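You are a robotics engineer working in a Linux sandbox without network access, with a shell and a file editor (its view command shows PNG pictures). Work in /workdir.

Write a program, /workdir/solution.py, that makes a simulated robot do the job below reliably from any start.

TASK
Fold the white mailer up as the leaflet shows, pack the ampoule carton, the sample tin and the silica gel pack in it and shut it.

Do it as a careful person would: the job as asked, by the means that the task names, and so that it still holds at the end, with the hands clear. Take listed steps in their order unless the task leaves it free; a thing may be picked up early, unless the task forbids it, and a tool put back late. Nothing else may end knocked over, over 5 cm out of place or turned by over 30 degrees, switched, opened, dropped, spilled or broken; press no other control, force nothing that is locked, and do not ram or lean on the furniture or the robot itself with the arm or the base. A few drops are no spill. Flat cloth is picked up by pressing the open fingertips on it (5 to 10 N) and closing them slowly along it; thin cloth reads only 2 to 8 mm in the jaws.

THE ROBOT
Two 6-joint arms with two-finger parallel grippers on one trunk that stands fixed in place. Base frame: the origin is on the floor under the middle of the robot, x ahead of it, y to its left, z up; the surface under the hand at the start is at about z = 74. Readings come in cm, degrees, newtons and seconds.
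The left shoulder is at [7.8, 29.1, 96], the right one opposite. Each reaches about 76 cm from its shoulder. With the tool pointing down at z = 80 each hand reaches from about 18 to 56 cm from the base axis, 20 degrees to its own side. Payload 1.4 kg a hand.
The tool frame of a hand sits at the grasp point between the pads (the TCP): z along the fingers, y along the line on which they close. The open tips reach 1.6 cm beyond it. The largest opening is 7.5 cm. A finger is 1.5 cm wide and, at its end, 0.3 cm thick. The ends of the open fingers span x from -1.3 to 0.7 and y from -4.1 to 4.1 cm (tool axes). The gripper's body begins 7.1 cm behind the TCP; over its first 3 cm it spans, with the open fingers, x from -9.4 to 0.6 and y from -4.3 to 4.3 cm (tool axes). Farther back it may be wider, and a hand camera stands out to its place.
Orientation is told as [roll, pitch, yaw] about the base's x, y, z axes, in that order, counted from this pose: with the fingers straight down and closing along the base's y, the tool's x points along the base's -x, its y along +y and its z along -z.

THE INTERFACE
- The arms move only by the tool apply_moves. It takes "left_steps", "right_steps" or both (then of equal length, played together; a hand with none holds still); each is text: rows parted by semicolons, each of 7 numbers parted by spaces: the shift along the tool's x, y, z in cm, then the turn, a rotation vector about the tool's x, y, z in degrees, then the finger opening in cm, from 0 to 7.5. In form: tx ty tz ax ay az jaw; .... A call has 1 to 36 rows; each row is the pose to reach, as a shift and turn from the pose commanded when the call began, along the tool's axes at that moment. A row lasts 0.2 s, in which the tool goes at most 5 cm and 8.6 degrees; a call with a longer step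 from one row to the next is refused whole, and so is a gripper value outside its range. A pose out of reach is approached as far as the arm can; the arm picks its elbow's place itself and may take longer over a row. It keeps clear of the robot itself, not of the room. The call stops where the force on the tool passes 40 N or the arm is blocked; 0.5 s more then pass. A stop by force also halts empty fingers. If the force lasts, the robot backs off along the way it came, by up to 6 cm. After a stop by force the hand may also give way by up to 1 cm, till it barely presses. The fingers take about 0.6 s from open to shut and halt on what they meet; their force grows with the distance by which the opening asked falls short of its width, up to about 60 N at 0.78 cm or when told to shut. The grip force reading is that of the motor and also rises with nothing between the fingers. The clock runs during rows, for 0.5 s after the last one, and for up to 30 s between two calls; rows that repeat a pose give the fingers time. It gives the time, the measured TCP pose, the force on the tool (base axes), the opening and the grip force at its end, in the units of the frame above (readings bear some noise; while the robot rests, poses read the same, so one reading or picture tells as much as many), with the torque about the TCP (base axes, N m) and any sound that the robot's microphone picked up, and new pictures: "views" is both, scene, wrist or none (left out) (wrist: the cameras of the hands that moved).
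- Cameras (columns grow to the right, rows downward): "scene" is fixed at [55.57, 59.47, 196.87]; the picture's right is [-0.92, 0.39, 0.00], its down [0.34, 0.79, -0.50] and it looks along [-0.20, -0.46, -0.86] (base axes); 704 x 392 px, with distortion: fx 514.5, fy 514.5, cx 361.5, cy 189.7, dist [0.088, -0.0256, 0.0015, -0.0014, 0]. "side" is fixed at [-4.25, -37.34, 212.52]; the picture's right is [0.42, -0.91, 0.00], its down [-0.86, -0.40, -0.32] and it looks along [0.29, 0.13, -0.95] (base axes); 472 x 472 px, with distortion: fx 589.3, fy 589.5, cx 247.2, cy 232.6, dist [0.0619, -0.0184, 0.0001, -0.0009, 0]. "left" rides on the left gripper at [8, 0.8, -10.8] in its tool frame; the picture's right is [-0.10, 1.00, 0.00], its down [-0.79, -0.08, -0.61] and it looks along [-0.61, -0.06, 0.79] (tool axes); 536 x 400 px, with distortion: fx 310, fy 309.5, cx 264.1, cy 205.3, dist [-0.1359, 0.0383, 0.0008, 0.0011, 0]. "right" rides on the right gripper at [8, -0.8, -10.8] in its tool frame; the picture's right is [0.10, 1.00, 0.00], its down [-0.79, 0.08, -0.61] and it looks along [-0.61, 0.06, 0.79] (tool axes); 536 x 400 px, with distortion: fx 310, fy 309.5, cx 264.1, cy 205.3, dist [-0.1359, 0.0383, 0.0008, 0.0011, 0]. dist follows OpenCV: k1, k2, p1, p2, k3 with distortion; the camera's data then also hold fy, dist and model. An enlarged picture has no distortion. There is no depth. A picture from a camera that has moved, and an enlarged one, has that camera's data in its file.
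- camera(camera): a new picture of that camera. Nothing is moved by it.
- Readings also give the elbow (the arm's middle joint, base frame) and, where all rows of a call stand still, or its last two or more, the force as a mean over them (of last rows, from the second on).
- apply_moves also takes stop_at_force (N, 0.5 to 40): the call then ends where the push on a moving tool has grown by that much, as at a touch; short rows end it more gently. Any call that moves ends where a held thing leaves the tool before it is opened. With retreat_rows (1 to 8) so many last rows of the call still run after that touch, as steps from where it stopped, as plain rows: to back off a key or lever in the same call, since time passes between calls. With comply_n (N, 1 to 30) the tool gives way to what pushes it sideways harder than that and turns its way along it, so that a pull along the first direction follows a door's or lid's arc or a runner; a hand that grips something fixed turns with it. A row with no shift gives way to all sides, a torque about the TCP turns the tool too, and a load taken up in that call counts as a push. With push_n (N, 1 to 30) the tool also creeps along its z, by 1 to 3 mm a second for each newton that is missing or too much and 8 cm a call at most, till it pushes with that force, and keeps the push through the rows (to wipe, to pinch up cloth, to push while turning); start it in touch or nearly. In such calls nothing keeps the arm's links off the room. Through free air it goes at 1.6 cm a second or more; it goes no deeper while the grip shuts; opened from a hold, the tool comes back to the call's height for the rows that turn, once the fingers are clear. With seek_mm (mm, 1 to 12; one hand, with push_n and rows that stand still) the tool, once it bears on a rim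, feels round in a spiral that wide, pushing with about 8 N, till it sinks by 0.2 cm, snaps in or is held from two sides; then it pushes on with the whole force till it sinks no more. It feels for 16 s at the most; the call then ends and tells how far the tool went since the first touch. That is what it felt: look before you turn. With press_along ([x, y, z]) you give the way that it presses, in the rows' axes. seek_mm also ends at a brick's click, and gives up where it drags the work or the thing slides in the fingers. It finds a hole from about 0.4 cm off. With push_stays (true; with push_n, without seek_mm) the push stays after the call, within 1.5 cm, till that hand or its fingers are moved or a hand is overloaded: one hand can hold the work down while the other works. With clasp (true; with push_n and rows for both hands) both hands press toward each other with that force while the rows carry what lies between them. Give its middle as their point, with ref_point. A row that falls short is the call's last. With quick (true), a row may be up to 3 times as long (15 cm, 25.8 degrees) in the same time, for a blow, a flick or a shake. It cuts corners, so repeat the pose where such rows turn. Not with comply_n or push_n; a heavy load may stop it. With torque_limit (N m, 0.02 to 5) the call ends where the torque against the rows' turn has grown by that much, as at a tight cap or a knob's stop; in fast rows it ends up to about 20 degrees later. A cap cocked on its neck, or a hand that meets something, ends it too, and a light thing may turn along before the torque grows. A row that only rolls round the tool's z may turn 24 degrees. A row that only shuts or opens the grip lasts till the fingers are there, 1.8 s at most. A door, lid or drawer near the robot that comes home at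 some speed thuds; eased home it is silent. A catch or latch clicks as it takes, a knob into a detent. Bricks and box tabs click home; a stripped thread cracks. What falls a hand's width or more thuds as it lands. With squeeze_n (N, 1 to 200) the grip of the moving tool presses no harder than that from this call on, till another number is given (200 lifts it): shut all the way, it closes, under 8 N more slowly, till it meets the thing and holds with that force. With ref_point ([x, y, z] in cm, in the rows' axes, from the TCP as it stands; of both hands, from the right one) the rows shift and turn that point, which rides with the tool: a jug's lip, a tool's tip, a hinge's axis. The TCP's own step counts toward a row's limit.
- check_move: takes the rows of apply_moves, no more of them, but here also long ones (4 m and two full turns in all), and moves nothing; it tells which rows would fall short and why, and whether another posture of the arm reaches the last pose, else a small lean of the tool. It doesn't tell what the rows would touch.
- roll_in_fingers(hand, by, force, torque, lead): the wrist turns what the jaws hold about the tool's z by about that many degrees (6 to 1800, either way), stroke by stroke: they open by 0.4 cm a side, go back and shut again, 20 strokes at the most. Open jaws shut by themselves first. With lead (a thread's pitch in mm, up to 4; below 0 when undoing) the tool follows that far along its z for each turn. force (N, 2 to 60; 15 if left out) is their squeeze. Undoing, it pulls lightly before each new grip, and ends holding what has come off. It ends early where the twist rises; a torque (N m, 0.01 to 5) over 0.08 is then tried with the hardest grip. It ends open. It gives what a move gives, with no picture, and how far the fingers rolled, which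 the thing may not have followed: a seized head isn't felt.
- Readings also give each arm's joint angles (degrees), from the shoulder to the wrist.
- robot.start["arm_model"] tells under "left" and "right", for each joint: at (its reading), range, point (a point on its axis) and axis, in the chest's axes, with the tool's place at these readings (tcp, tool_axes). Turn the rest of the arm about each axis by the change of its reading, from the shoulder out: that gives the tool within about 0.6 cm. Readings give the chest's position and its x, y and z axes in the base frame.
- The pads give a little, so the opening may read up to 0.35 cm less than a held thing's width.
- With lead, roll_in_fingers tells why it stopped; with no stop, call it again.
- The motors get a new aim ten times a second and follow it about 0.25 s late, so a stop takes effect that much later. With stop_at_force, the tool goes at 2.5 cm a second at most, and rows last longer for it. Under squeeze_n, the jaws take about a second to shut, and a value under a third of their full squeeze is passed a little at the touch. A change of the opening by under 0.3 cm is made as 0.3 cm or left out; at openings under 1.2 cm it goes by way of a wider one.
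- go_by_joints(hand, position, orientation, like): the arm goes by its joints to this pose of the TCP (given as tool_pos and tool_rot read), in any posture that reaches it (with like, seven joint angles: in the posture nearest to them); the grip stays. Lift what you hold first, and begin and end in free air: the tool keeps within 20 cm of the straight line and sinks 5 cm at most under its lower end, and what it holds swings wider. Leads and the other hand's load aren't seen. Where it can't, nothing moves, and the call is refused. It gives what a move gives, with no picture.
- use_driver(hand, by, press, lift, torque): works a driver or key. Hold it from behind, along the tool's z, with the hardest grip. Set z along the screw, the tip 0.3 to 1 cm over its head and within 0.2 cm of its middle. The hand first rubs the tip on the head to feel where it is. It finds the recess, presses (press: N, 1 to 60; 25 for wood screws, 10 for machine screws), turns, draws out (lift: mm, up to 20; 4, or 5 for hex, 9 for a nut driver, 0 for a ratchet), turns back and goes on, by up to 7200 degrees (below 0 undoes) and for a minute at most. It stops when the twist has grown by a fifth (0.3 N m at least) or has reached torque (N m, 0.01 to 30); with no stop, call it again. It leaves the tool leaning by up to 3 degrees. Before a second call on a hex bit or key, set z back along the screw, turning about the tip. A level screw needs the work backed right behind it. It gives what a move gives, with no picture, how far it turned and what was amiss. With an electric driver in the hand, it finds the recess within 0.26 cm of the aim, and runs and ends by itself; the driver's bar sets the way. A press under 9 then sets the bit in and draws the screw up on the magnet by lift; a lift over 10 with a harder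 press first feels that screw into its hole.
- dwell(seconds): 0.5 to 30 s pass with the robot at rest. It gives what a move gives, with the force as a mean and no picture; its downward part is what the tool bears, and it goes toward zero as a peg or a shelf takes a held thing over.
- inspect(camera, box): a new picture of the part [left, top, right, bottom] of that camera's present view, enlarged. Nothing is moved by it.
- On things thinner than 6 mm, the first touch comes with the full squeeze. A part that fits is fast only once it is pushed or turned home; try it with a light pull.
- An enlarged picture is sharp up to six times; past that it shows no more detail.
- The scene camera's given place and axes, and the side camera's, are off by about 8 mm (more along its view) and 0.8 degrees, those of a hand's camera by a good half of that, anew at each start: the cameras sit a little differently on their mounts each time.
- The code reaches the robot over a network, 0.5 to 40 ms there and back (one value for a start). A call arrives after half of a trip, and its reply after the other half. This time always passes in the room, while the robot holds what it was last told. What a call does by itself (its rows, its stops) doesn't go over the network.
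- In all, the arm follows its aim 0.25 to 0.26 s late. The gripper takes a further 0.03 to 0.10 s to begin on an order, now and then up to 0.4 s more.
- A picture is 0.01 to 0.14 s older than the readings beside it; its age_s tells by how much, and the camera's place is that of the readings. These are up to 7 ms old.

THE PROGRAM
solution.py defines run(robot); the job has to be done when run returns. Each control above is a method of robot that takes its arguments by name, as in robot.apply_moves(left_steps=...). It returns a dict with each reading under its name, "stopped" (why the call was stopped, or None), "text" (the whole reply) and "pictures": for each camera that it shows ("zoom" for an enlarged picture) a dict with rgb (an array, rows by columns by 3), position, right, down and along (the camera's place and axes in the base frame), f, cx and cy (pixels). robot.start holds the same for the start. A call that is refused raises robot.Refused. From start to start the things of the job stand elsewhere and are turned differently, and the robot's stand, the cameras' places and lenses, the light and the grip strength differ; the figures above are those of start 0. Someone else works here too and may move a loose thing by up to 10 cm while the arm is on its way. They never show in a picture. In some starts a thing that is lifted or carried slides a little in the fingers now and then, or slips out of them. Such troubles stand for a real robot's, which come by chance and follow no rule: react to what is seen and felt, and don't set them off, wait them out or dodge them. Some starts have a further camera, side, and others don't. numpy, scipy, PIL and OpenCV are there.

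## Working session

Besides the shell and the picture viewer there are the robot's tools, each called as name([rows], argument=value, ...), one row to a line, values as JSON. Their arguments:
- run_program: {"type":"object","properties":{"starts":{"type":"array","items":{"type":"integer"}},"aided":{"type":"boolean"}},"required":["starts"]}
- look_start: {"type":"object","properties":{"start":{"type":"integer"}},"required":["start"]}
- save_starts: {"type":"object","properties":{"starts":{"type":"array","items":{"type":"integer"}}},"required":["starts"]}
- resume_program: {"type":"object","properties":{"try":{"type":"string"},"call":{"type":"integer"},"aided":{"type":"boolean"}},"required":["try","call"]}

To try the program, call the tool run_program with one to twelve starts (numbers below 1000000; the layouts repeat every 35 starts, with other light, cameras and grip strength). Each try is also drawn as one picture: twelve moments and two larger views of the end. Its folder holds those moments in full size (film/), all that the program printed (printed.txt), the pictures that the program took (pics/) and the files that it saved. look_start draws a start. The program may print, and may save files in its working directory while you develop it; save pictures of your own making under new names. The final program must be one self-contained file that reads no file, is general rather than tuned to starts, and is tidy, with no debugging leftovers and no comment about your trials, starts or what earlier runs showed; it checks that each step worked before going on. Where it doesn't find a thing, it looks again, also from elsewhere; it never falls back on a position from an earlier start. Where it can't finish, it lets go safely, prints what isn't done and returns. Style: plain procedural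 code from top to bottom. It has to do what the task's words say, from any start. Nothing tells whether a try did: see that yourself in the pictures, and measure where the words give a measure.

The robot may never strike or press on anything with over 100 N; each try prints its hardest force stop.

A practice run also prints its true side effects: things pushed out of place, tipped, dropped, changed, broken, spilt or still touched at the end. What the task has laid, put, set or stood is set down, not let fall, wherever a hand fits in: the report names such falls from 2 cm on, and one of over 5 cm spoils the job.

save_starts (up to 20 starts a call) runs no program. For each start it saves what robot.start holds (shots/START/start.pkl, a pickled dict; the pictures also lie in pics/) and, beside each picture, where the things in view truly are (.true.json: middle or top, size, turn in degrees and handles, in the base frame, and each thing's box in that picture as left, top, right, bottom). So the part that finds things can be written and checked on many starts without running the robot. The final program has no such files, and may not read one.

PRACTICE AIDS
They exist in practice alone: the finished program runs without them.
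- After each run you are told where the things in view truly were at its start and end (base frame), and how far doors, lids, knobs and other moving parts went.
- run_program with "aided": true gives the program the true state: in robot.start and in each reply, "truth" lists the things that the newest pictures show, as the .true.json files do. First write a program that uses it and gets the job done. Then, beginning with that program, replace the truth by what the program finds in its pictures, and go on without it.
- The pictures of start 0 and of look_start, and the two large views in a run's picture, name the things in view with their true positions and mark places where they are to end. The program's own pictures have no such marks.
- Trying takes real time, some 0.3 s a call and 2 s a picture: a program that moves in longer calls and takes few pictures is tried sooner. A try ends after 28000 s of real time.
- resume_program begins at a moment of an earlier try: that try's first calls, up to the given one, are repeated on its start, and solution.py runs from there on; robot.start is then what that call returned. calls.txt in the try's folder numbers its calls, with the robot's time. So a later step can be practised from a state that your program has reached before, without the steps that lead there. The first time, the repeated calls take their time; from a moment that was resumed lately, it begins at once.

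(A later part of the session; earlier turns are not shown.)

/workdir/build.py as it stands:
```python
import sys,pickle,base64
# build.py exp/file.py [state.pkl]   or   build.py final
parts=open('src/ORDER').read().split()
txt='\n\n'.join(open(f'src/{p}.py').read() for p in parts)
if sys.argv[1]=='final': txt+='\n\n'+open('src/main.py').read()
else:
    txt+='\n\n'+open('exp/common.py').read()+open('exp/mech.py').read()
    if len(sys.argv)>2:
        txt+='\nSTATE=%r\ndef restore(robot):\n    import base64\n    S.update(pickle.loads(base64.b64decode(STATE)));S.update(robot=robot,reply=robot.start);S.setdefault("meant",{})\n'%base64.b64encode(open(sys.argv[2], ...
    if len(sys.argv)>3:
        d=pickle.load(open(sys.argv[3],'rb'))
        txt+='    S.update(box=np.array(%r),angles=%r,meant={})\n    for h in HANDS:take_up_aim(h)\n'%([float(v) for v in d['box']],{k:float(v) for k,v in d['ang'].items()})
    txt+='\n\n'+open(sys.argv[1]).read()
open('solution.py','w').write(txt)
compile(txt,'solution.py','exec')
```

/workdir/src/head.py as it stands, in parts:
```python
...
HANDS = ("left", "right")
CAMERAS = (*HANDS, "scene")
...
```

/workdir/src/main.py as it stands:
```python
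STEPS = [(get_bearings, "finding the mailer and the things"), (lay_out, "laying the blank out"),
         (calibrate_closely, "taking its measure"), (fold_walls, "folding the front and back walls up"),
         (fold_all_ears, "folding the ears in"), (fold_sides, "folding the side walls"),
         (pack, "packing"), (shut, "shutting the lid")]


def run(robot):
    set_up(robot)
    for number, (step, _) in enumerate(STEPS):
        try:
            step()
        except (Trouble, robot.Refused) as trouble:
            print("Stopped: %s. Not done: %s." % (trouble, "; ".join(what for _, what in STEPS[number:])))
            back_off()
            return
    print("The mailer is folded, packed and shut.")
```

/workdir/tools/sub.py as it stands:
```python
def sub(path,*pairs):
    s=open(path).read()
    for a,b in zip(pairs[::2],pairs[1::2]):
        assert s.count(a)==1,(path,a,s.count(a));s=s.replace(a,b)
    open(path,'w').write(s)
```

```bash
cd /workdir && grep -n "stats" src/*.py; grep -n 'names = \[\*HANDS' -A12 src/calib.py; grep -n "cannot be made good" src/*.py; cat tools/sub.py
```

```text
src/vision.py:71:        _, labels, stats, _ = cv2.connectedComponentsWithStats((patch < (dark + light) / 2).astype(np.uint8))
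86:    names = [*HANDS, "scene"]
87-    mean = np.r_[ERROR_MEAN, ERROR_MEAN, np.zeros(6)]
88-    spread = np.r_[ERROR_SPREAD, ERROR_SPREAD, 0.8, 0.8, 1.0, 0.7, 0.7, 0.7]
89-    parts = dict(zip(names, (slice(0, 24), slice(24, 48), slice(48, 54))))
90-
91-    def shot_misfit(shot, values):
92-        error = values[parts[shot["name"]]]
93-        origin, axes = box_frame(values[54 + 3 * shot["lay"]:57 + 3 * shot["lay"]])
94-        p, rot = camera_pose(shot, error)
95-        off = np.r_[axes.T @ (p - origin) - shot["sighted"][0], to_vector(axes.T @ rot @ shot["sighted"][1].T)]
96-        misfit = shot["weight"] @ off
97-        if shot.get("tips") is not None:
98-            mount = (shot["mount"][0] + error[18:21], from_vector(error[21:24]) @ shot["mount"][1])
src/head.py:17:    """A step did not work and cannot be made good."""
def sub(path,*pairs):
    s=open(path).read()
    for a,b in zip(pairs[::2],pairs[1::2]):
        assert s.count(a)==1,(path,a,s.count(a));s=s.replace(a,b)
    open(path,'w').write(s)
```

```bash
cd /workdir && python3 - <<'EOF'
exec(open('tools/sub.py').read())
sub('src/vision.py','_, labels, stats, _ = cv2.connectedComponentsWithStats((patch < (dark + light) / 2).astype(np.uint8))','labels = cv2.connectedComponents((patch < (dark + light) / 2).astype(np.uint8))[1]')
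sub('src/head.py','A step did not work and cannot be made good.','A step did not work.')
EOF
grep -n "names" src/calib.py; sed -n 58,80p src/vision.py
```

```text
86:    names = [*HANDS, "scene"]
89:    parts = dict(zip(names, (slice(0, 24), slice(24, 48), slice(48, 54))))
120:    S["error"] = {name: values[parts[name]] for name in names}
def sample(image, pixels):
    return map_coordinates(image, [pixels[..., 1], pixels[..., 0]], order=1, mode="nearest")


def fingertips_in(shot):
    """Pixels of the two open fingertips in a hand's own picture, or None where they don't stand out."""
    grey = cv2.GaussianBlur(shot["rgb"].max(2).astype(np.float32), (0, 0), 0.7)
    found = []
    for side in (-1, 1):
        corner = np.array([0.52, side * (shot["jaw"] / 2 + 0.17), 1.6])
        u, v = project(shot, corner, shot["mount"])[0].astype(int)
        patch = cv2.resize(grey[v - 35:v + 50, u - 40:u + 40], None, fx=4, fy=4, interpolation=cv2.INTER_LINEAR)
        dark, light = np.percentile(patch, 4), np.percentile(patch, 55)
        labels = cv2.connectedComponents((patch < (dark + light) / 2).astype(np.uint8))[1]
        low = np.bincount(labels[-1], minlength=2)[1:]
        if light < 1.8 * dark + 15 or low.max() == 0:
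            return None
        rows, columns = np.nonzero(labels == 1 + low.argmax())
        top = rows.min()
        if top < 4 or (rows == top + 24).sum() > 70:
            return None
        found.append([u - 40 + (columns[rows <= top + 10].mean() - 1.5) / 4, v - 35 + (top - 1.0) / 4])
    return np.array(found)
```

```bash
cd /workdir && python3 - <<'EOF'
exec(open('tools/sub.py').read())
sub('src/calib.py','    names = [*HANDS, "scene"]\n','','zip(names,','zip(CAMERAS,','for name in names}','for name in CAMERAS}')
EOF
python3 build.py final && python3 tools/unused.py && python3 -c "print([n%35 for n in range(1000,1012)])"
```

```text
unused fn run
[]
undefined []
max line 136
[20, 21, 22, 23, 24, 25, 26, 27, 28, 29, 30, 31]
```

run_program(starts=[1000,1001,1002,1003,1004,1005], aided=false)

```text
start 1000: the program ran to its end; ended at 958 s after 656 calls; force stops 0; side effects: none; picture: runs/121_start1000/film.png
truly, at the start (base frame, cm): white mailer middle [36.0, -1.7, 74.1], turned 149.0 degrees; ampoule carton middle [27.8, 20.6, 74.8], turned 22.0 degrees; white mailer inside top [35.8, -2.0, 74.3], turned 149.0 degrees; sample tin middle [45.9, 20.2, 74.8], turned -93.0 degrees; silica gel pack middle [35.0, -31.9, 74.8], turned 157.0 degrees; white mailer right front ear middle [30.8, 12.1, 74.1], turned to -0.0 degrees (shut 90.0, open 0.0); white mailer right outer wall middle [25.3, 4.9, 74.1], turned to -0.0 degrees (shut 90.0, open 0.0); white mailer right wall top middle [22.2, 6.8, 74.1], turned to -0.0 degrees (shut 90.0, open 0.0); white mailer front wall middle [40.8, 6.1, 74.1], turned to 0.0 degrees (shut 90.0, open 0.0); white mailer right inner wall middle [19.2, 8.6, 74.1], turned to -0.0 degrees (shut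 90.0, open 0.0); white mailer lid middle [26.6, -17.2, 74.1], turned to -0.0 degrees (shut 90.0, open 0.0); white mailer back wall middle [31.2, -9.5, 74.1], turned to -0.0 degrees (shut 90.0, open 0.0); white mailer left lid wing middle [35.6, -22.7, 74.1], turned to 0.0 degrees (shut 90.0, open 0.0); white mailer left back ear middle [41.2, -15.4, 74.1], turned to 0.0 degrees (shut 90.0, open 0.0); white mailer tuck flap middle [22.1, -24.5, 74.1], turned to -0.0 degrees (shut 90.0, open 0.0); white mailer right back ear middle [21.4, -3.3, 74.1], turned to 0.0 degrees (shut 90.0, open 0.0)
truly, at the end (base frame, cm): white mailer middle [35.1, -1.3, 74.1], turned -88.0 degrees; ampoule carton middle [35.3, -2.3, 75.1], turned 2.0 degrees; white mailer inside top [35.5, -1.3, 74.3], turned -88.0 degrees; sample tin middle [35.2, 2.3, 75.1], turned -162.0 degrees; silica gel pack middle [35.5, -6.7, 75.1], turned -177.0 degrees; white mailer left wall top middle [34.7, 7.7, 80.7], turned to 80.9 degrees (shut 90.0, open 0.0); white mailer right wall top middle [35.4, -10.3, 80.7], turned to 81.4 degrees (shut 90.0, open 0.0); white mailer left outer wall middle [34.7, 8.0, 77.4], turned to 89.6 degrees (shut 90.0, open 0.0); white mailer left front ear middle [31.4, 7.6, 77.3], turned to 89.5 degrees (shut 90.0, open 0.0); white mailer right front ear middle [32.1, -10.4, 77.3], turned to 89.5 degrees (shut 90.0, open 0.0); white mailer left inner wall middle [34.8, 7.3, 77.6], turned to 98.3 degrees (shut 90.0, open 0.0); white mailer left lid wing middle [34.9, 6.3, 78.1], turned to 103.2 degrees (shut 90.0, open 0.0); white mailer right outer wall middle [35.4, -10.7, 77.4], turned to 89.6 degrees (shut 90.0, open 0.0); white mailer right lid wing middle [35.5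, -9.5, 78.0], turned to 90.6 degrees (shut 90.0, open 0.0); white mailer right inner wall middle [35.4, -9.9, 77.6], turned to 97.9 degrees (shut 90.0, open 0.0); white mailer left back ear middle [38.0, 7.8, 77.2], turned to 89.5 degrees (shut 90.0, open 0.0)
truly, parts that move: white mailer right front ear turns from 90 (shut) to 0 (open) degrees: -0 at the start, -76.9 to 156 on the way, 89.5 at the end; white mailer right outer wall turns from 90 (shut) to 0 (open) degrees: -0 at the start, -0 to 90.5 on the way, 89.6 at the end; white mailer right wall top turns from 90 (shut) to 0 (open) degrees: -0 at the start, -0 to 98.4 on the way, 81.4 at the end; white mailer front wall turns from 90 (shut) to 0 (open) degrees: 0 at the start, 0 to 161 on the way, 89.3 at the end; white mailer right inner wall turns from 90 (shut) to 0 (open) degrees: -0 at the start, -0 to 109.3 on the way, 97.9 at the end; white mailer lid turns from 90 (shut) to 0 (open) degrees: -0 at the start, -72.6 to 91.4 on the way, 91.4 at the end; white mailer back wall turns from 90 (shut) to 0 (open) degrees: -0 at the start, -0.5 to 161.3 on the way, 90.9 at the end; white mailer left lid wing turns from 90 (shut) to 0 (open) degrees: 0 at the start, 0 to 172 on the way, 103.2 at the end
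The mailer is folded, packed and shut.

start 1001: the program ran to its end; ended at 940 s after 652 calls; force stops 0; side effects: none; picture: runs/121_start1001/film.png
truly, at the start (base frame, cm): white mailer middle [46.1, 1.4, 74.1], turned 28.0 degrees; ampoule carton middle [38.2, 35.8, 74.8], turned -10.0 degrees; white mailer inside top [46.0, 1.8, 74.3], turned 28.0 degrees; sample tin middle [63.6, 22.6, 74.8], turned 141.0 degrees; silica gel pack middle [41.7, -36.0, 74.8], turned -7.0 degrees; white mailer tuck flap middle [33.6, 25.1, 74.1], turned to -0.0 degrees (shut 90.0, open 0.0); white mailer lid middle [37.6, 17.5, 74.1], turned to -0.0 degrees (shut 90.0, open 0.0); white mailer left lid wing middle [28.2, 12.6, 74.1], turned to 0.0 degrees (shut 90.0, open 0.0); white mailer left inner wall middle [28.7, -7.8, 74.1], turned to -0.0 degrees (shut 90.0, open 0.0); white mailer left wall top middle [31.8, -6.1, 74.1], turned to -0.0 degrees (shut 90.0, open 0.0); white mailer right lid wing middle [47.0, 22.5, 74.1], turned to 0.0 degrees (shut 90.0, open 0.0); white mailer left outer wall middle [35.0, -4.5, 74.1], turned to -0.0 degrees (shut 90.0, open 0.0); white mailer back wall middle [41.9, 9.5, 74.1], turned to -0.0 degrees (shut 90.0, open 0.0); white mailer left back ear middle [31.7, 4.0, 74.1], turned to 0.0 degrees (shut 90.0, open 0.0); white mailer left front ear middle [40.1, -12.0, 74.1], turned to -0.0 degrees (shut 90.0, open 0.0); white mailer right back ear middle [52.2, 14.9, 74.1], turned to 0.0 degrees (shut 90.0, open 0.0)
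truly, at the end (base frame, cm): white mailer middle [35.8, -0.2, 74.1], turned -85.0 degrees; ampoule carton middle [35.7, -1.3, 75.1], turned 4.0 degrees; white mailer inside top [36.2, -0.2, 74.3], turned -85.0 degrees; sample tin middle [35.4, 3.4, 75.1], turned 41.0 degrees; silica gel pack middle [36.1, -5.3, 75.1], turned -1.0 degrees; white mailer left wall top middle [35.0, 8.8, 80.7], turned to 82.1 degrees (shut 90.0, open 0.0); white mailer right wall top middle [36.6, -9.2, 80.7], turned to 80.7 degrees (shut 90.0, open 0.0); white mailer left outer wall middle [35.0, 9.1, 77.4], turned to 89.6 degrees (shut 90.0, open 0.0); white mailer right front ear middle [33.3, -9.5, 77.3], turned to 89.5 degrees (shut 90.0, open 0.0); white mailer left front ear middle [31.7, 8.5, 77.3], turned to 89.5 degrees (shut 90.0, open 0.0); white mailer left inner wall middle [35.0, 8.4, 77.5], turned to 97.2 degrees (shut 90.0, open 0.0); white mailer left lid wing middle [35.2, 7.4, 78.1], turned to 103.2 degrees (shut 90.0, open 0.0); white mailer right outer wall middle [36.6, -9.5, 77.4], turned to 89.6 degrees (shut 90.0, open 0.0); white mailer right lid wing middle [36.6, -8.4, 78.0], turned to 90.7 degrees (shut 90.0, open 0.0); white mailer right inner wall middle [36.6, -8.8, 77.6], turned to 98.6 degrees (shut 90.0, open 0.0); white mailer left back ear middle [38.2, 9.0, 77.2], turned to 89.5 degrees (shut 90.0, open 0.0)
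truly, parts that move: white mailer tuck flap turns from 90 (shut) to 0 (open) degrees: -0 at the start, -0.2 to 124.9 on the way, 88.8 at the end; white mailer lid turns from 90 (shut) to 0 (open) degrees: -0 at the start, -72.9 to 91.1 on the way, 90.8 at the end; white mailer left lid wing turns from 90 (shut) to 0 (open) degrees: 0 at the start, 0 to 172 on the way, 103.2 at the end; white mailer left inner wall turns from 90 (shut) to 0 (open) degrees: -0 at the start, -0.3 to 109.6 on the way, 97.2 at the end; white mailer left wall top turns from 90 (shut) to 0 (open) degrees: -0 at the start, -0.3 to 99.3 on the way, 82.1 at the end; white mailer right lid wing turns from 90 (shut) to 0 (open) degrees: 0 at the start, 0 to 172 on the way, 90.7 at the end; white mailer left outer wall turns from 90 (shut) to 0 (open) degrees: -0 at the start, -0.5 to 90.4 on the way, 89.6 at the end; white mailer back wall turns from 90 (shut) to 0 (open) degrees: -0 at the start, -0.4 to 161.7 on the way, 91.2 at the end
The mailer is folded, packed and shut.

start 1002: the program ran to its end; ended at 915 s after 630 calls; force stops 0; side effects: none; picture: runs/121_start1002/film.png
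truly, at the start (base frame, cm): white mailer middle [41.7, -3.8, 74.1], turned -9.0 degrees; ampoule carton middle [28.4, 24.5, 74.8], turned -159.0 degrees; white mailer inside top [41.7, -3.4, 74.3], turned -9.0 degrees; sample tin middle [62.3, 19.4, 74.8], turned 90.0 degrees; silica gel pack middle [47.0, -31.9, 74.8], turned 42.0 degrees; white mailer left front ear middle [28.8, -10.9, 74.1], turned to -0.0 degrees (shut 90.0, open 0.0); white mailer front wall middle [40.3, -12.8, 74.1], turned to 0.0 degrees (shut 90.0, open 0.0); white mailer left outer wall middle [29.2, -1.8, 74.1], turned to -0.0 degrees (shut 90.0, open 0.0); white mailer left lid wing middle [34.0, 15.9, 74.1], turned to 0.0 degrees (shut 90.0, open 0.0); white mailer left wall top middle [25.7, -1.2, 74.1], turned to -0.0 degrees (shut 90.0, open 0.0); white mailer left back ear middle [31.6, 6.9, 74.1], turned to 0.0 degrees (shut 90.0, open 0.0); white mailer left inner wall middle [22.2, -0.7, 74.1], turned to -0.0 degrees (shut 90.0, open 0.0); white mailer lid middle [44.5, 14.2, 74.1], turned to -0.0 degrees (shut 90.0, open 0.0); white mailer back wall middle [43.1, 5.3, 74.1], turned to -0.0 degrees (shut 90.0, open 0.0); white mailer tuck flap middle [45.8, 22.7, 74.1], turned to -0.0 degrees (shut 90.0, open 0.0); white mailer right front ear middle [51.8, -14.5, 74.1], turned to -0.0 degrees (shut 90.0, open 0.0)
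truly, at the end (base frame, cm): white mailer middle [34.6, -0.7, 74.1], turned -86.0 degrees; ampoule carton middle [34.8, -1.7, 75.1], turned -177.0 degrees; white mailer inside top [35.0, -0.7, 74.3], turned -86.0 degrees; sample tin middle [34.3, 2.9, 75.1], turned 3.0 degrees; white mailer left wall top middle [34.1, 8.3, 80.7], turned to 82.5 degrees (shut 90.0, open 0.0); white mailer right wall top middle [35.2, -9.7, 80.7], turned to 83.3 degrees (shut 90.0, open 0.0); white mailer left outer wall middle [34.1, 8.6, 77.4], turned to 89.6 degrees (shut 90.0, open 0.0); white mailer left front ear middle [30.8, 8.1, 77.3], turned to 89.5 degrees (shut 90.0, open 0.0); white mailer left inner wall middle [34.1, 7.9, 77.5], turned to 96.9 degrees (shut 90.0, open 0.0); white mailer left lid wing middle [34.2, 6.9, 78.1], turned to 103.2 degrees (shut 90.0, open 0.0); white mailer right outer wall middle [35.2, -10.0, 77.4], turned to 89.6 degrees (shut 90.0, open 0.0); white mailer right lid wing middle [35.2, -8.8, 78.0], turned to 91.1 degrees (shut 90.0, open 0.0); white mailer right inner wall middle [35.2, -9.3, 77.5], turned to 96.0 degrees (shut 90.0, open 0.0); white mailer left back ear middle [37.3, 8.5, 77.2], turned to 89.5 degrees (shut 90.0, open 0.0); white mailer right back ear middle [38.4, -9.5, 77.2], turned to 89.5 degrees (shut 90.0, open 0.0); white mailer lid middle [34.7, -0.7, 80.5], turned to 90.7 degrees (shut 90.0, open 0.0)
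truly, parts that move: white mailer left front ear turns from 90 (shut) to 0 (open) degrees: -0 at the start, -75.9 to 152.2 on the way, 89.5 at the end; white mailer front wall turns from 90 (shut) to 0 (open) degrees: 0 at the start, 0 to 160.7 on the way, 89.2 at the end; white mailer left outer wall turns from 90 (shut) to 0 (open) degrees: -0 at the start, -0.3 to 90.4 on the way, 89.6 at the end; white mailer left lid wing turns from 90 (shut) to 0 (open) degrees: 0 at the start, 0 to 172 on the way, 103.2 at the end; white mailer left wall top turns from 90 (shut) to 0 (open) degrees: -0 at the start, -0 to 99 on the way, 82.5 at the end; white mailer left back ear turns from 90 (shut) to 0 (open) degrees: 0 at the start, -77.1 to 150.5 on the way, 89.5 at the end; white mailer left inner wall turns from 90 (shut) to 0 (open) degrees: -0 at the start, -0 to 103.6 on the way, 96.9 at the end; white mailer lid turns from 90 (shut) to 0 (open) degrees: -0 at the start, -70.4 to 91.2 on the way, 90.7 at the end
The mailer is folded, packed and shut.

start 1003: the program ran to its end; ended at 853 s after 593 calls; force stops 0; side effects: none; picture: runs/121_start1003/film.png
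truly, at the start (base frame, cm): white mailer middle [32.7, 8.3, 74.1], turned -109.0 degrees; ampoule carton middle [23.2, 37.1, 74.8], turned 159.0 degrees; white mailer inside top [33.0, 8.2, 74.3], turned -109.0 degrees; sample tin middle [49.4, 26.6, 74.8], turned -179.0 degrees; silica gel pack middle [28.9, -28.5, 74.8], turned -111.0 degrees; white mailer right outer wall middle [28.5, -3.6, 74.1], turned to -0.0 degrees (shut 90.0, open 0.0); white mailer right wall top middle [27.3, -7.0, 74.1], turned to 0.0 degrees (shut 90.0, open 0.0); white mailer right front ear middle [20.3, 0.3, 74.1], turned to -0.0 degrees (shut 90.0, open 0.0); white mailer right inner wall middle [26.1, -10.3, 74.1], turned to 0.0 degrees (shut 90.0, open 0.0); white mailer right back ear middle [37.3, -5.6, 74.1], turned to 0.0 degrees (shut 90.0, open 0.0); white mailer front wall middle [24.1, 11.3, 74.1], turned to 0.0 degrees (shut 90.0, open 0.0); white mailer left inner wall middle [39.2, 26.9, 74.1], turned to 0.0 degrees (shut 90.0, open 0.0); white mailer back wall middle [41.3, 5.3, 74.1], turned to -0.0 degrees (shut 90.0, open 0.0); white mailer left wall top middle [38.0, 23.6, 74.1], turned to 0.0 degrees (shut 90.0, open 0.0); white mailer left front ear middle [28.0, 22.3, 74.1], turned to -0.0 degrees (shut 90.0, open 0.0); white mailer left outer wall middle [36.9, 20.2, 74.1], turned to -0.0 degrees (shut 90.0, open 0.0)
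truly, at the end (base frame, cm): white mailer middle [34.9, 2.1, 74.1], turned -87.0 degrees; ampoule carton middle [35.3, 1.1, 75.1], turned -177.0 degrees; white mailer inside top [35.3, 2.2, 74.3], turned -87.0 degrees; sample tin middle [34.8, 5.9, 75.1], turned 75.0 degrees; silica gel pack middle [35.3, -3.0, 75.1], turned 3.0 degrees; white mailer left wall top middle [34.5, 11.1, 80.7], turned to 81.8 degrees (shut 90.0, open 0.0); white mailer right wall top middle [35.4, -6.9, 80.7], turned to 84.2 degrees (shut 90.0, open 0.0); white mailer left outer wall middle [34.5, 11.5, 77.4], turned to 89.6 degrees (shut 90.0, open 0.0); white mailer left front ear middle [31.2, 11.0, 77.3], turned to 89.5 degrees (shut 90.0, open 0.0); white mailer left inner wall middle [34.5, 10.8, 77.5], turned to 97.5 degrees (shut 90.0, open 0.0); white mailer right outer wall middle [35.4, -7.2, 77.4], turned to 89.6 degrees (shut 90.0, open 0.0); white mailer left lid wing middle [34.6, 9.8, 78.1], turned to 103.2 degrees (shut 90.0, open 0.0); white mailer right lid wing middle [35.4, -6.0, 78.0], turned to 91.5 degrees (shut 90.0, open 0.0); white mailer right inner wall middle [35.4, -6.5, 77.5], turned to 95.1 degrees (shut 90.0, open 0.0); white mailer left back ear middle [37.7, 11.3, 77.2], turned to 89.5 degrees (shut 90.0, open 0.0); white mailer right back ear middle [38.6, -6.7, 77.2], turned to 89.5 degrees (shut 90.0, open 0.0)
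truly, parts that move: white mailer right outer wall turns from 90 (shut) to 0 (open) degrees: -0 at the start, -0 to 90.5 on the way, 89.6 at the end; white mailer right wall top turns from 90 (shut) to 0 (open) degrees: 0 at the start, 0 to 98.9 on the way, 84.2 at the end; white mailer right front ear turns from 90 (shut) to 0 (open) degrees: -0 at the start, -76.2 to 156.2 on the way, 89.5 at the end; white mailer right inner wall turns from 90 (shut) to 0 (open) degrees: 0 at the start, 0 to 102.8 on the way, 95.1 at the end; white mailer right back ear turns from 90 (shut) to 0 (open) degrees: 0 at the start, -78.9 to 148.3 on the way, 89.5 at the end; white mailer front wall turns from 90 (shut) to 0 (open) degrees: 0 at the start, 0 to 160.8 on the way, 89.2 at the end; white mailer left inner wall turns from 90 (shut) to 0 (open) degrees: 0 at the start, 0 to 106.2 on the way, 97.5 at the end; white mailer back wall turns from 90 (shut) to 0 (open) degrees: -0 at the start, -0.4 to 161.8 on the way, 91.2 at the end
packing the carton: stopped in row 4 (left hand): the held thing left the tool; the commanded pose is now the measured one
The mailer is folded, packed and shut.

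start 1004: the program ran to its end; ended at 821 s after 565 calls; force stops 0; side effects: none; picture: runs/121_start1004/film.png
truly, at the start (base frame, cm): white mailer middle [41.4, 3.8, 74.1], turned -105.0 degrees; ampoule carton middle [27.5, 23.3, 74.8], turned 64.0 degrees; white mailer inside top [41.8, 3.7, 74.3], turned -105.0 degrees; sample tin middle [39.7, 32.9, 74.8], turned 86.0 degrees; silica gel pack middle [31.7, -25.6, 74.8], turned -51.0 degrees; white mailer right front ear middle [29.7, -5.1, 74.1], turned to -0.0 degrees (shut 90.0, open 0.0); white mailer left front ear middle [35.6, 17.4, 74.1], turned to -0.0 degrees (shut 90.0, open 0.0); white mailer right outer wall middle [38.2, -8.4, 74.1], turned to -0.0 degrees (shut 90.0, open 0.0); white mailer right wall top middle [37.3, -11.8, 74.1], turned to 0.0 degrees (shut 90.0, open 0.0); white mailer left wall top middle [45.4, 19.5, 74.1], turned to 0.0 degrees (shut 90.0, open 0.0); white mailer left outer wall middle [44.5, 16.0, 74.1], turned to -0.0 degrees (shut 90.0, open 0.0); white mailer front wall middle [32.6, 6.1, 74.1], turned to 0.0 degrees (shut 90.0, open 0.0); white mailer left inner wall middle [46.3, 22.9, 74.1], turned to 0.0 degrees (shut 90.0, open 0.0); white mailer right inner wall middle [36.4, -15.2, 74.1], turned to 0.0 degrees (shut 90.0, open 0.0); white mailer right back ear middle [47.2, -9.7, 74.1], turned to 0.0 degrees (shut 90.0, open 0.0); white mailer left back ear middle [53.0, 12.8, 74.1], turned to 0.0 degrees (shut 90.0, open 0.0)
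truly, at the end (base frame, cm): white mailer middle [34.9, 0.0, 74.1], turned -88.0 degrees; ampoule carton middle [35.0, -1.0, 75.1], turned -1.0 degrees; sample tin middle [35.0, 3.6, 75.1], turned -3.0 degrees; silica gel pack middle [35.4, -5.1, 75.1], turned 2.0 degrees; white mailer left wall top middle [34.7, 9.0, 80.7], turned to 82.0 degrees (shut 90.0, open 0.0); white mailer right wall top middle [35.2, -9.1, 80.7], turned to 81.7 degrees (shut 90.0, open 0.0); white mailer right front ear middle [31.9, -9.1, 77.3], turned to 89.5 degrees (shut 90.0, open 0.0); white mailer left outer wall middle [34.7, 9.3, 77.4], turned to 89.6 degrees (shut 90.0, open 0.0); white mailer left front ear middle [31.4, 8.9, 77.3], turned to 89.5 degrees (shut 90.0, open 0.0); white mailer left inner wall middle [34.7, 8.6, 77.5], turned to 97.3 degrees (shut 90.0, open 0.0); white mailer right outer wall middle [35.2, -9.4, 77.4], turned to 89.6 degrees (shut 90.0, open 0.0); white mailer left lid wing middle [34.8, 7.6, 78.1], turned to 103.2 degrees (shut 90.0, open 0.0); white mailer right lid wing middle [35.2, -8.2, 78.1], turned to 91.2 degrees (shut 90.0, open 0.0); white mailer right inner wall middle [35.2, -8.7, 77.5], turned to 97.6 degrees (shut 90.0, open 0.0); white mailer left back ear middle [37.9, 9.1, 77.2], turned to 89.5 degrees (shut 90.0, open 0.0); white mailer lid middle [35.0, 0.0, 80.5], turned to 90.5 degrees (shut 90.0, open 0.0)
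truly, parts that move: white mailer right front ear turns from 90 (shut) to 0 (open) degrees: -0 at the start, -77.6 to 156.7 on the way, 89.5 at the end; white mailer left front ear turns from 90 (shut) to 0 (open) degrees: -0 at the start, -77.6 to 151.8 on the way, 89.5 at the end; white mailer right outer wall turns from 90 (shut) to 0 (open) degrees: -0 at the start, -0 to 91.1 on the way, 89.6 at the end; white mailer right wall top turns from 90 (shut) to 0 (open) degrees: 0 at the start, -0.2 to 99.1 on the way, 81.7 at the end; white mailer left wall top turns from 90 (shut) to 0 (open) degrees: 0 at the start, 0 to 99.2 on the way, 82 at the end; white mailer left outer wall turns from 90 (shut) to 0 (open) degrees: -0 at the start, -0.5 to 90.4 on the way, 89.6 at the end; white mailer front wall turns from 90 (shut) to 0 (open) degrees: 0 at the start, 0 to 161.2 on the way, 89.3 at the end; white mailer left inner wall turns from 90 (shut) to 0 (open) degrees: 0 at the start, 0 to 109.3 on the way, 97.3 at the end
The mailer is folded, packed and shut.

start 1005: the program ran to its end; ended at 900 s after 613 calls; force stops 0; side effects: none; picture: runs/121_start1005/film.png
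truly, at the start (base frame, cm): white mailer middle [46.9, -21.2, 74.1], turned 24.0 degrees; ampoule carton middle [39.9, 20.7, 74.8], turned -72.0 degrees; white mailer inside top [46.8, -20.9, 74.3], turned 24.0 degrees; sample tin middle [61.3, 12.8, 74.8], turned -176.0 degrees; silica gel pack middle [45.4, -44.6, 74.8], turned -121.0 degrees; white mailer left inner wall middle [28.9, -29.1, 74.1], turned to 0.0 degrees (shut 90.0, open 0.0); white mailer left wall top middle [32.1, -27.7, 74.1], turned to 0.0 degrees (shut 90.0, open 0.0); white mailer left outer wall middle [35.4, -26.3, 74.1], turned to -0.0 degrees (shut 90.0, open 0.0); white mailer tuck flap middle [36.2, 3.3, 74.1], turned to -0.0 degrees (shut 90.0, open 0.0); white mailer left back ear middle [32.7, -17.6, 74.1], turned to 0.0 degrees (shut 90.0, open 0.0); white mailer left lid wing middle [29.9, -8.8, 74.1], turned to 0.0 degrees (shut 90.0, open 0.0); white mailer left front ear middle [39.9, -34.2, 74.1], turned to -0.0 degrees (shut 90.0, open 0.0); white mailer lid middle [39.7, -4.6, 74.1], turned to -0.0 degrees (shut 90.0, open 0.0); white mailer back wall middle [43.3, -12.8, 74.1], turned to -0.0 degrees (shut 90.0, open 0.0); white mailer front wall middle [50.6, -29.6, 74.1], turned to 0.0 degrees (shut 90.0, open 0.0); white mailer right lid wing middle [49.4, -0.3, 74.1], turned to 0.0 degrees (shut 90.0, open 0.0)
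truly, at the end (base frame, cm): white mailer middle [35.5, -1.4, 74.1], turned -88.0 degrees; white mailer inside top [35.9, -1.4, 74.3], turned -88.0 degrees; sample tin middle [35.7, 2.4, 75.1], turned 116.0 degrees; silica gel pack middle [35.9, -6.8, 75.1], turned 1.0 degrees; white mailer left wall top middle [35.3, 7.6, 80.7], turned to 82.3 degrees (shut 90.0, open 0.0); white mailer right wall top middle [35.8, -10.4, 80.7], turned to 82.9 degrees (shut 90.0, open 0.0); white mailer left outer wall middle [35.3, 8.0, 77.4], turned to 89.6 degrees (shut 90.0, open 0.0); white mailer right front ear middle [32.5, -10.5, 77.3], turned to 89.5 degrees (shut 90.0, open 0.0); white mailer left inner wall middle [35.3, 7.2, 77.5], turned to 97.0 degrees (shut 90.0, open 0.0); white mailer left lid wing middle [35.4, 6.3, 78.1], turned to 103.2 degrees (shut 90.0, open 0.0); white mailer right outer wall middle [35.8, -10.7, 77.4], turned to 89.6 degrees (shut 90.0, open 0.0); white mailer right lid wing middle [35.8, -9.5, 78.0], turned to 91.0 degrees (shut 90.0, open 0.0); white mailer right inner wall middle [35.8, -10.0, 77.5], turned to 96.4 degrees (shut 90.0, open 0.0); white mailer left back ear middle [38.5, 7.7, 77.2], turned to 89.5 degrees (shut 90.0, open 0.0); white mailer right back ear middle [39.0, -10.3, 77.2], turned to 89.5 degrees (shut 90.0, open 0.0); white mailer lid middle [35.6, -1.4, 80.4], turned to 91.1 degrees (shut 90.0, open 0.0)
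truly, parts that move: white mailer left inner wall turns from 90 (shut) to 0 (open) degrees: 0 at the start, -0.1 to 109.3 on the way, 97 at the end; white mailer left wall top turns from 90 (shut) to 0 (open) degrees: 0 at the start, 0 to 98.7 on the way, 82.3 at the end; white mailer left outer wall turns from 90 (shut) to 0 (open) degrees: -0 at the start, -0.3 to 90.4 on the way, 89.6 at the end; white mailer tuck flap turns from 90 (shut) to 0 (open) degrees: -0 at the start, -1 to 123.3 on the way, 88.5 at the end; white mailer left back ear turns from 90 (shut) to 0 (open) degrees: 0 at the start, -75.1 to 153.1 on the way, 89.5 at the end; white mailer left lid wing turns from 90 (shut) to 0 (open) degrees: 0 at the start, -0.1 to 172 on the way, 103.2 at the end; white mailer left front ear turns from 90 (shut) to 0 (open) degrees: -0 at the start, -76.8 to 151 on the way, 89.5 at the end; white mailer lid turns from 90 (shut) to 0 (open) degrees: -0 at the start, -71.8 to 91.1 on the way, 91.1 at the end
The mailer is folded, packed and shut.
```

View /workdir/runs/121_start1003/film.png

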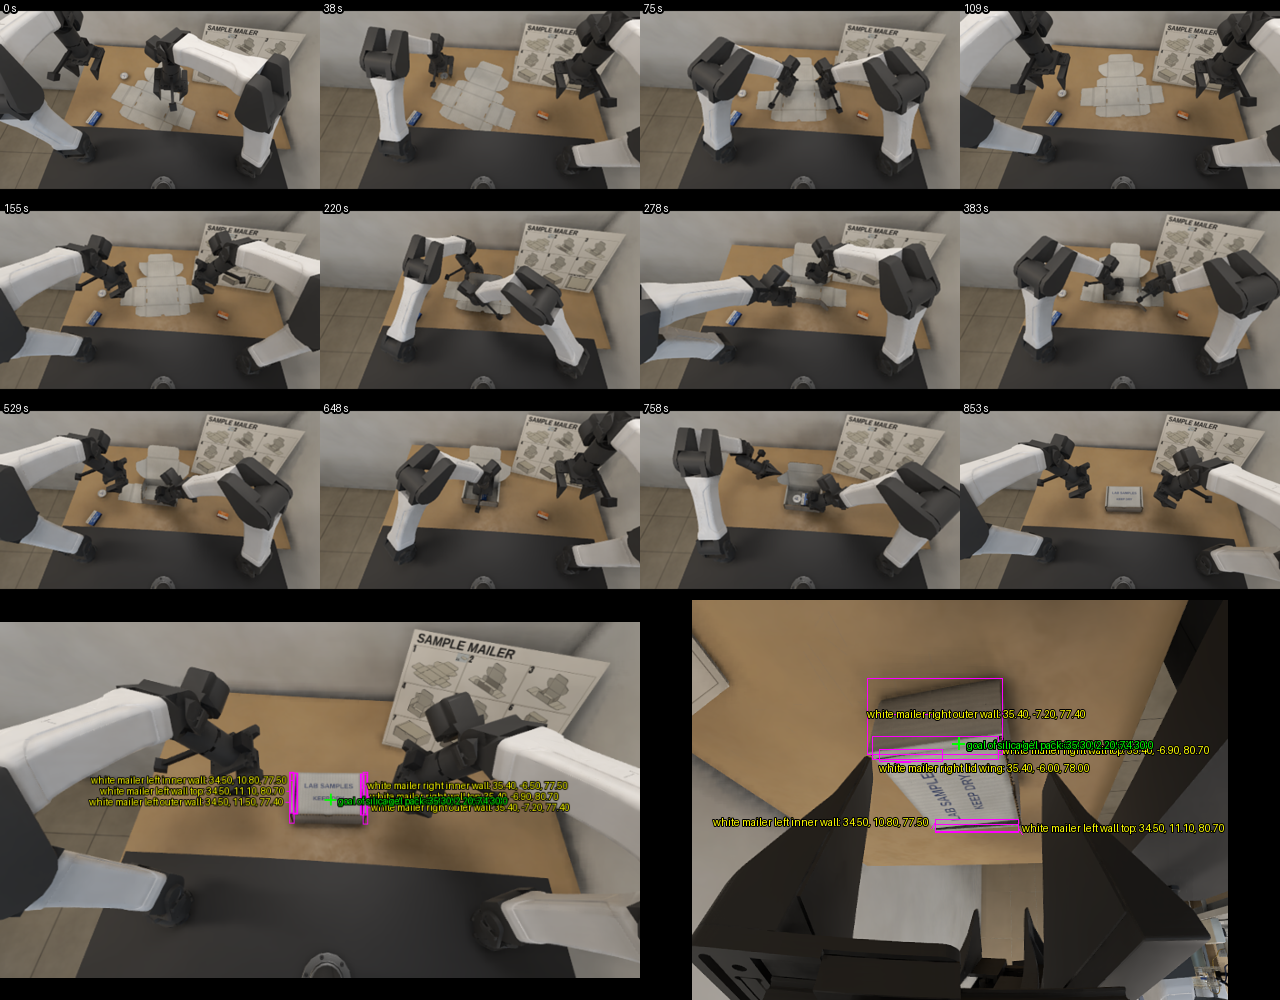

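```bash
cd /workdir; ls runs/121_start1003 runs/121_start1003/film; cp solution.py tmp/final_121.py
```

```text
runs/121_start1003:
calls.txt
film
film.png
pics
printed.txt
solution.py

runs/121_start1003/film:
00_0s.png
01_38s.png
02_75s.png
03_109s.png
04_155s.png
05_220s.png
06_278s.png
07_383s.png
08_529s.png
09_648s.png
10_758s.png
11_853s.png
```

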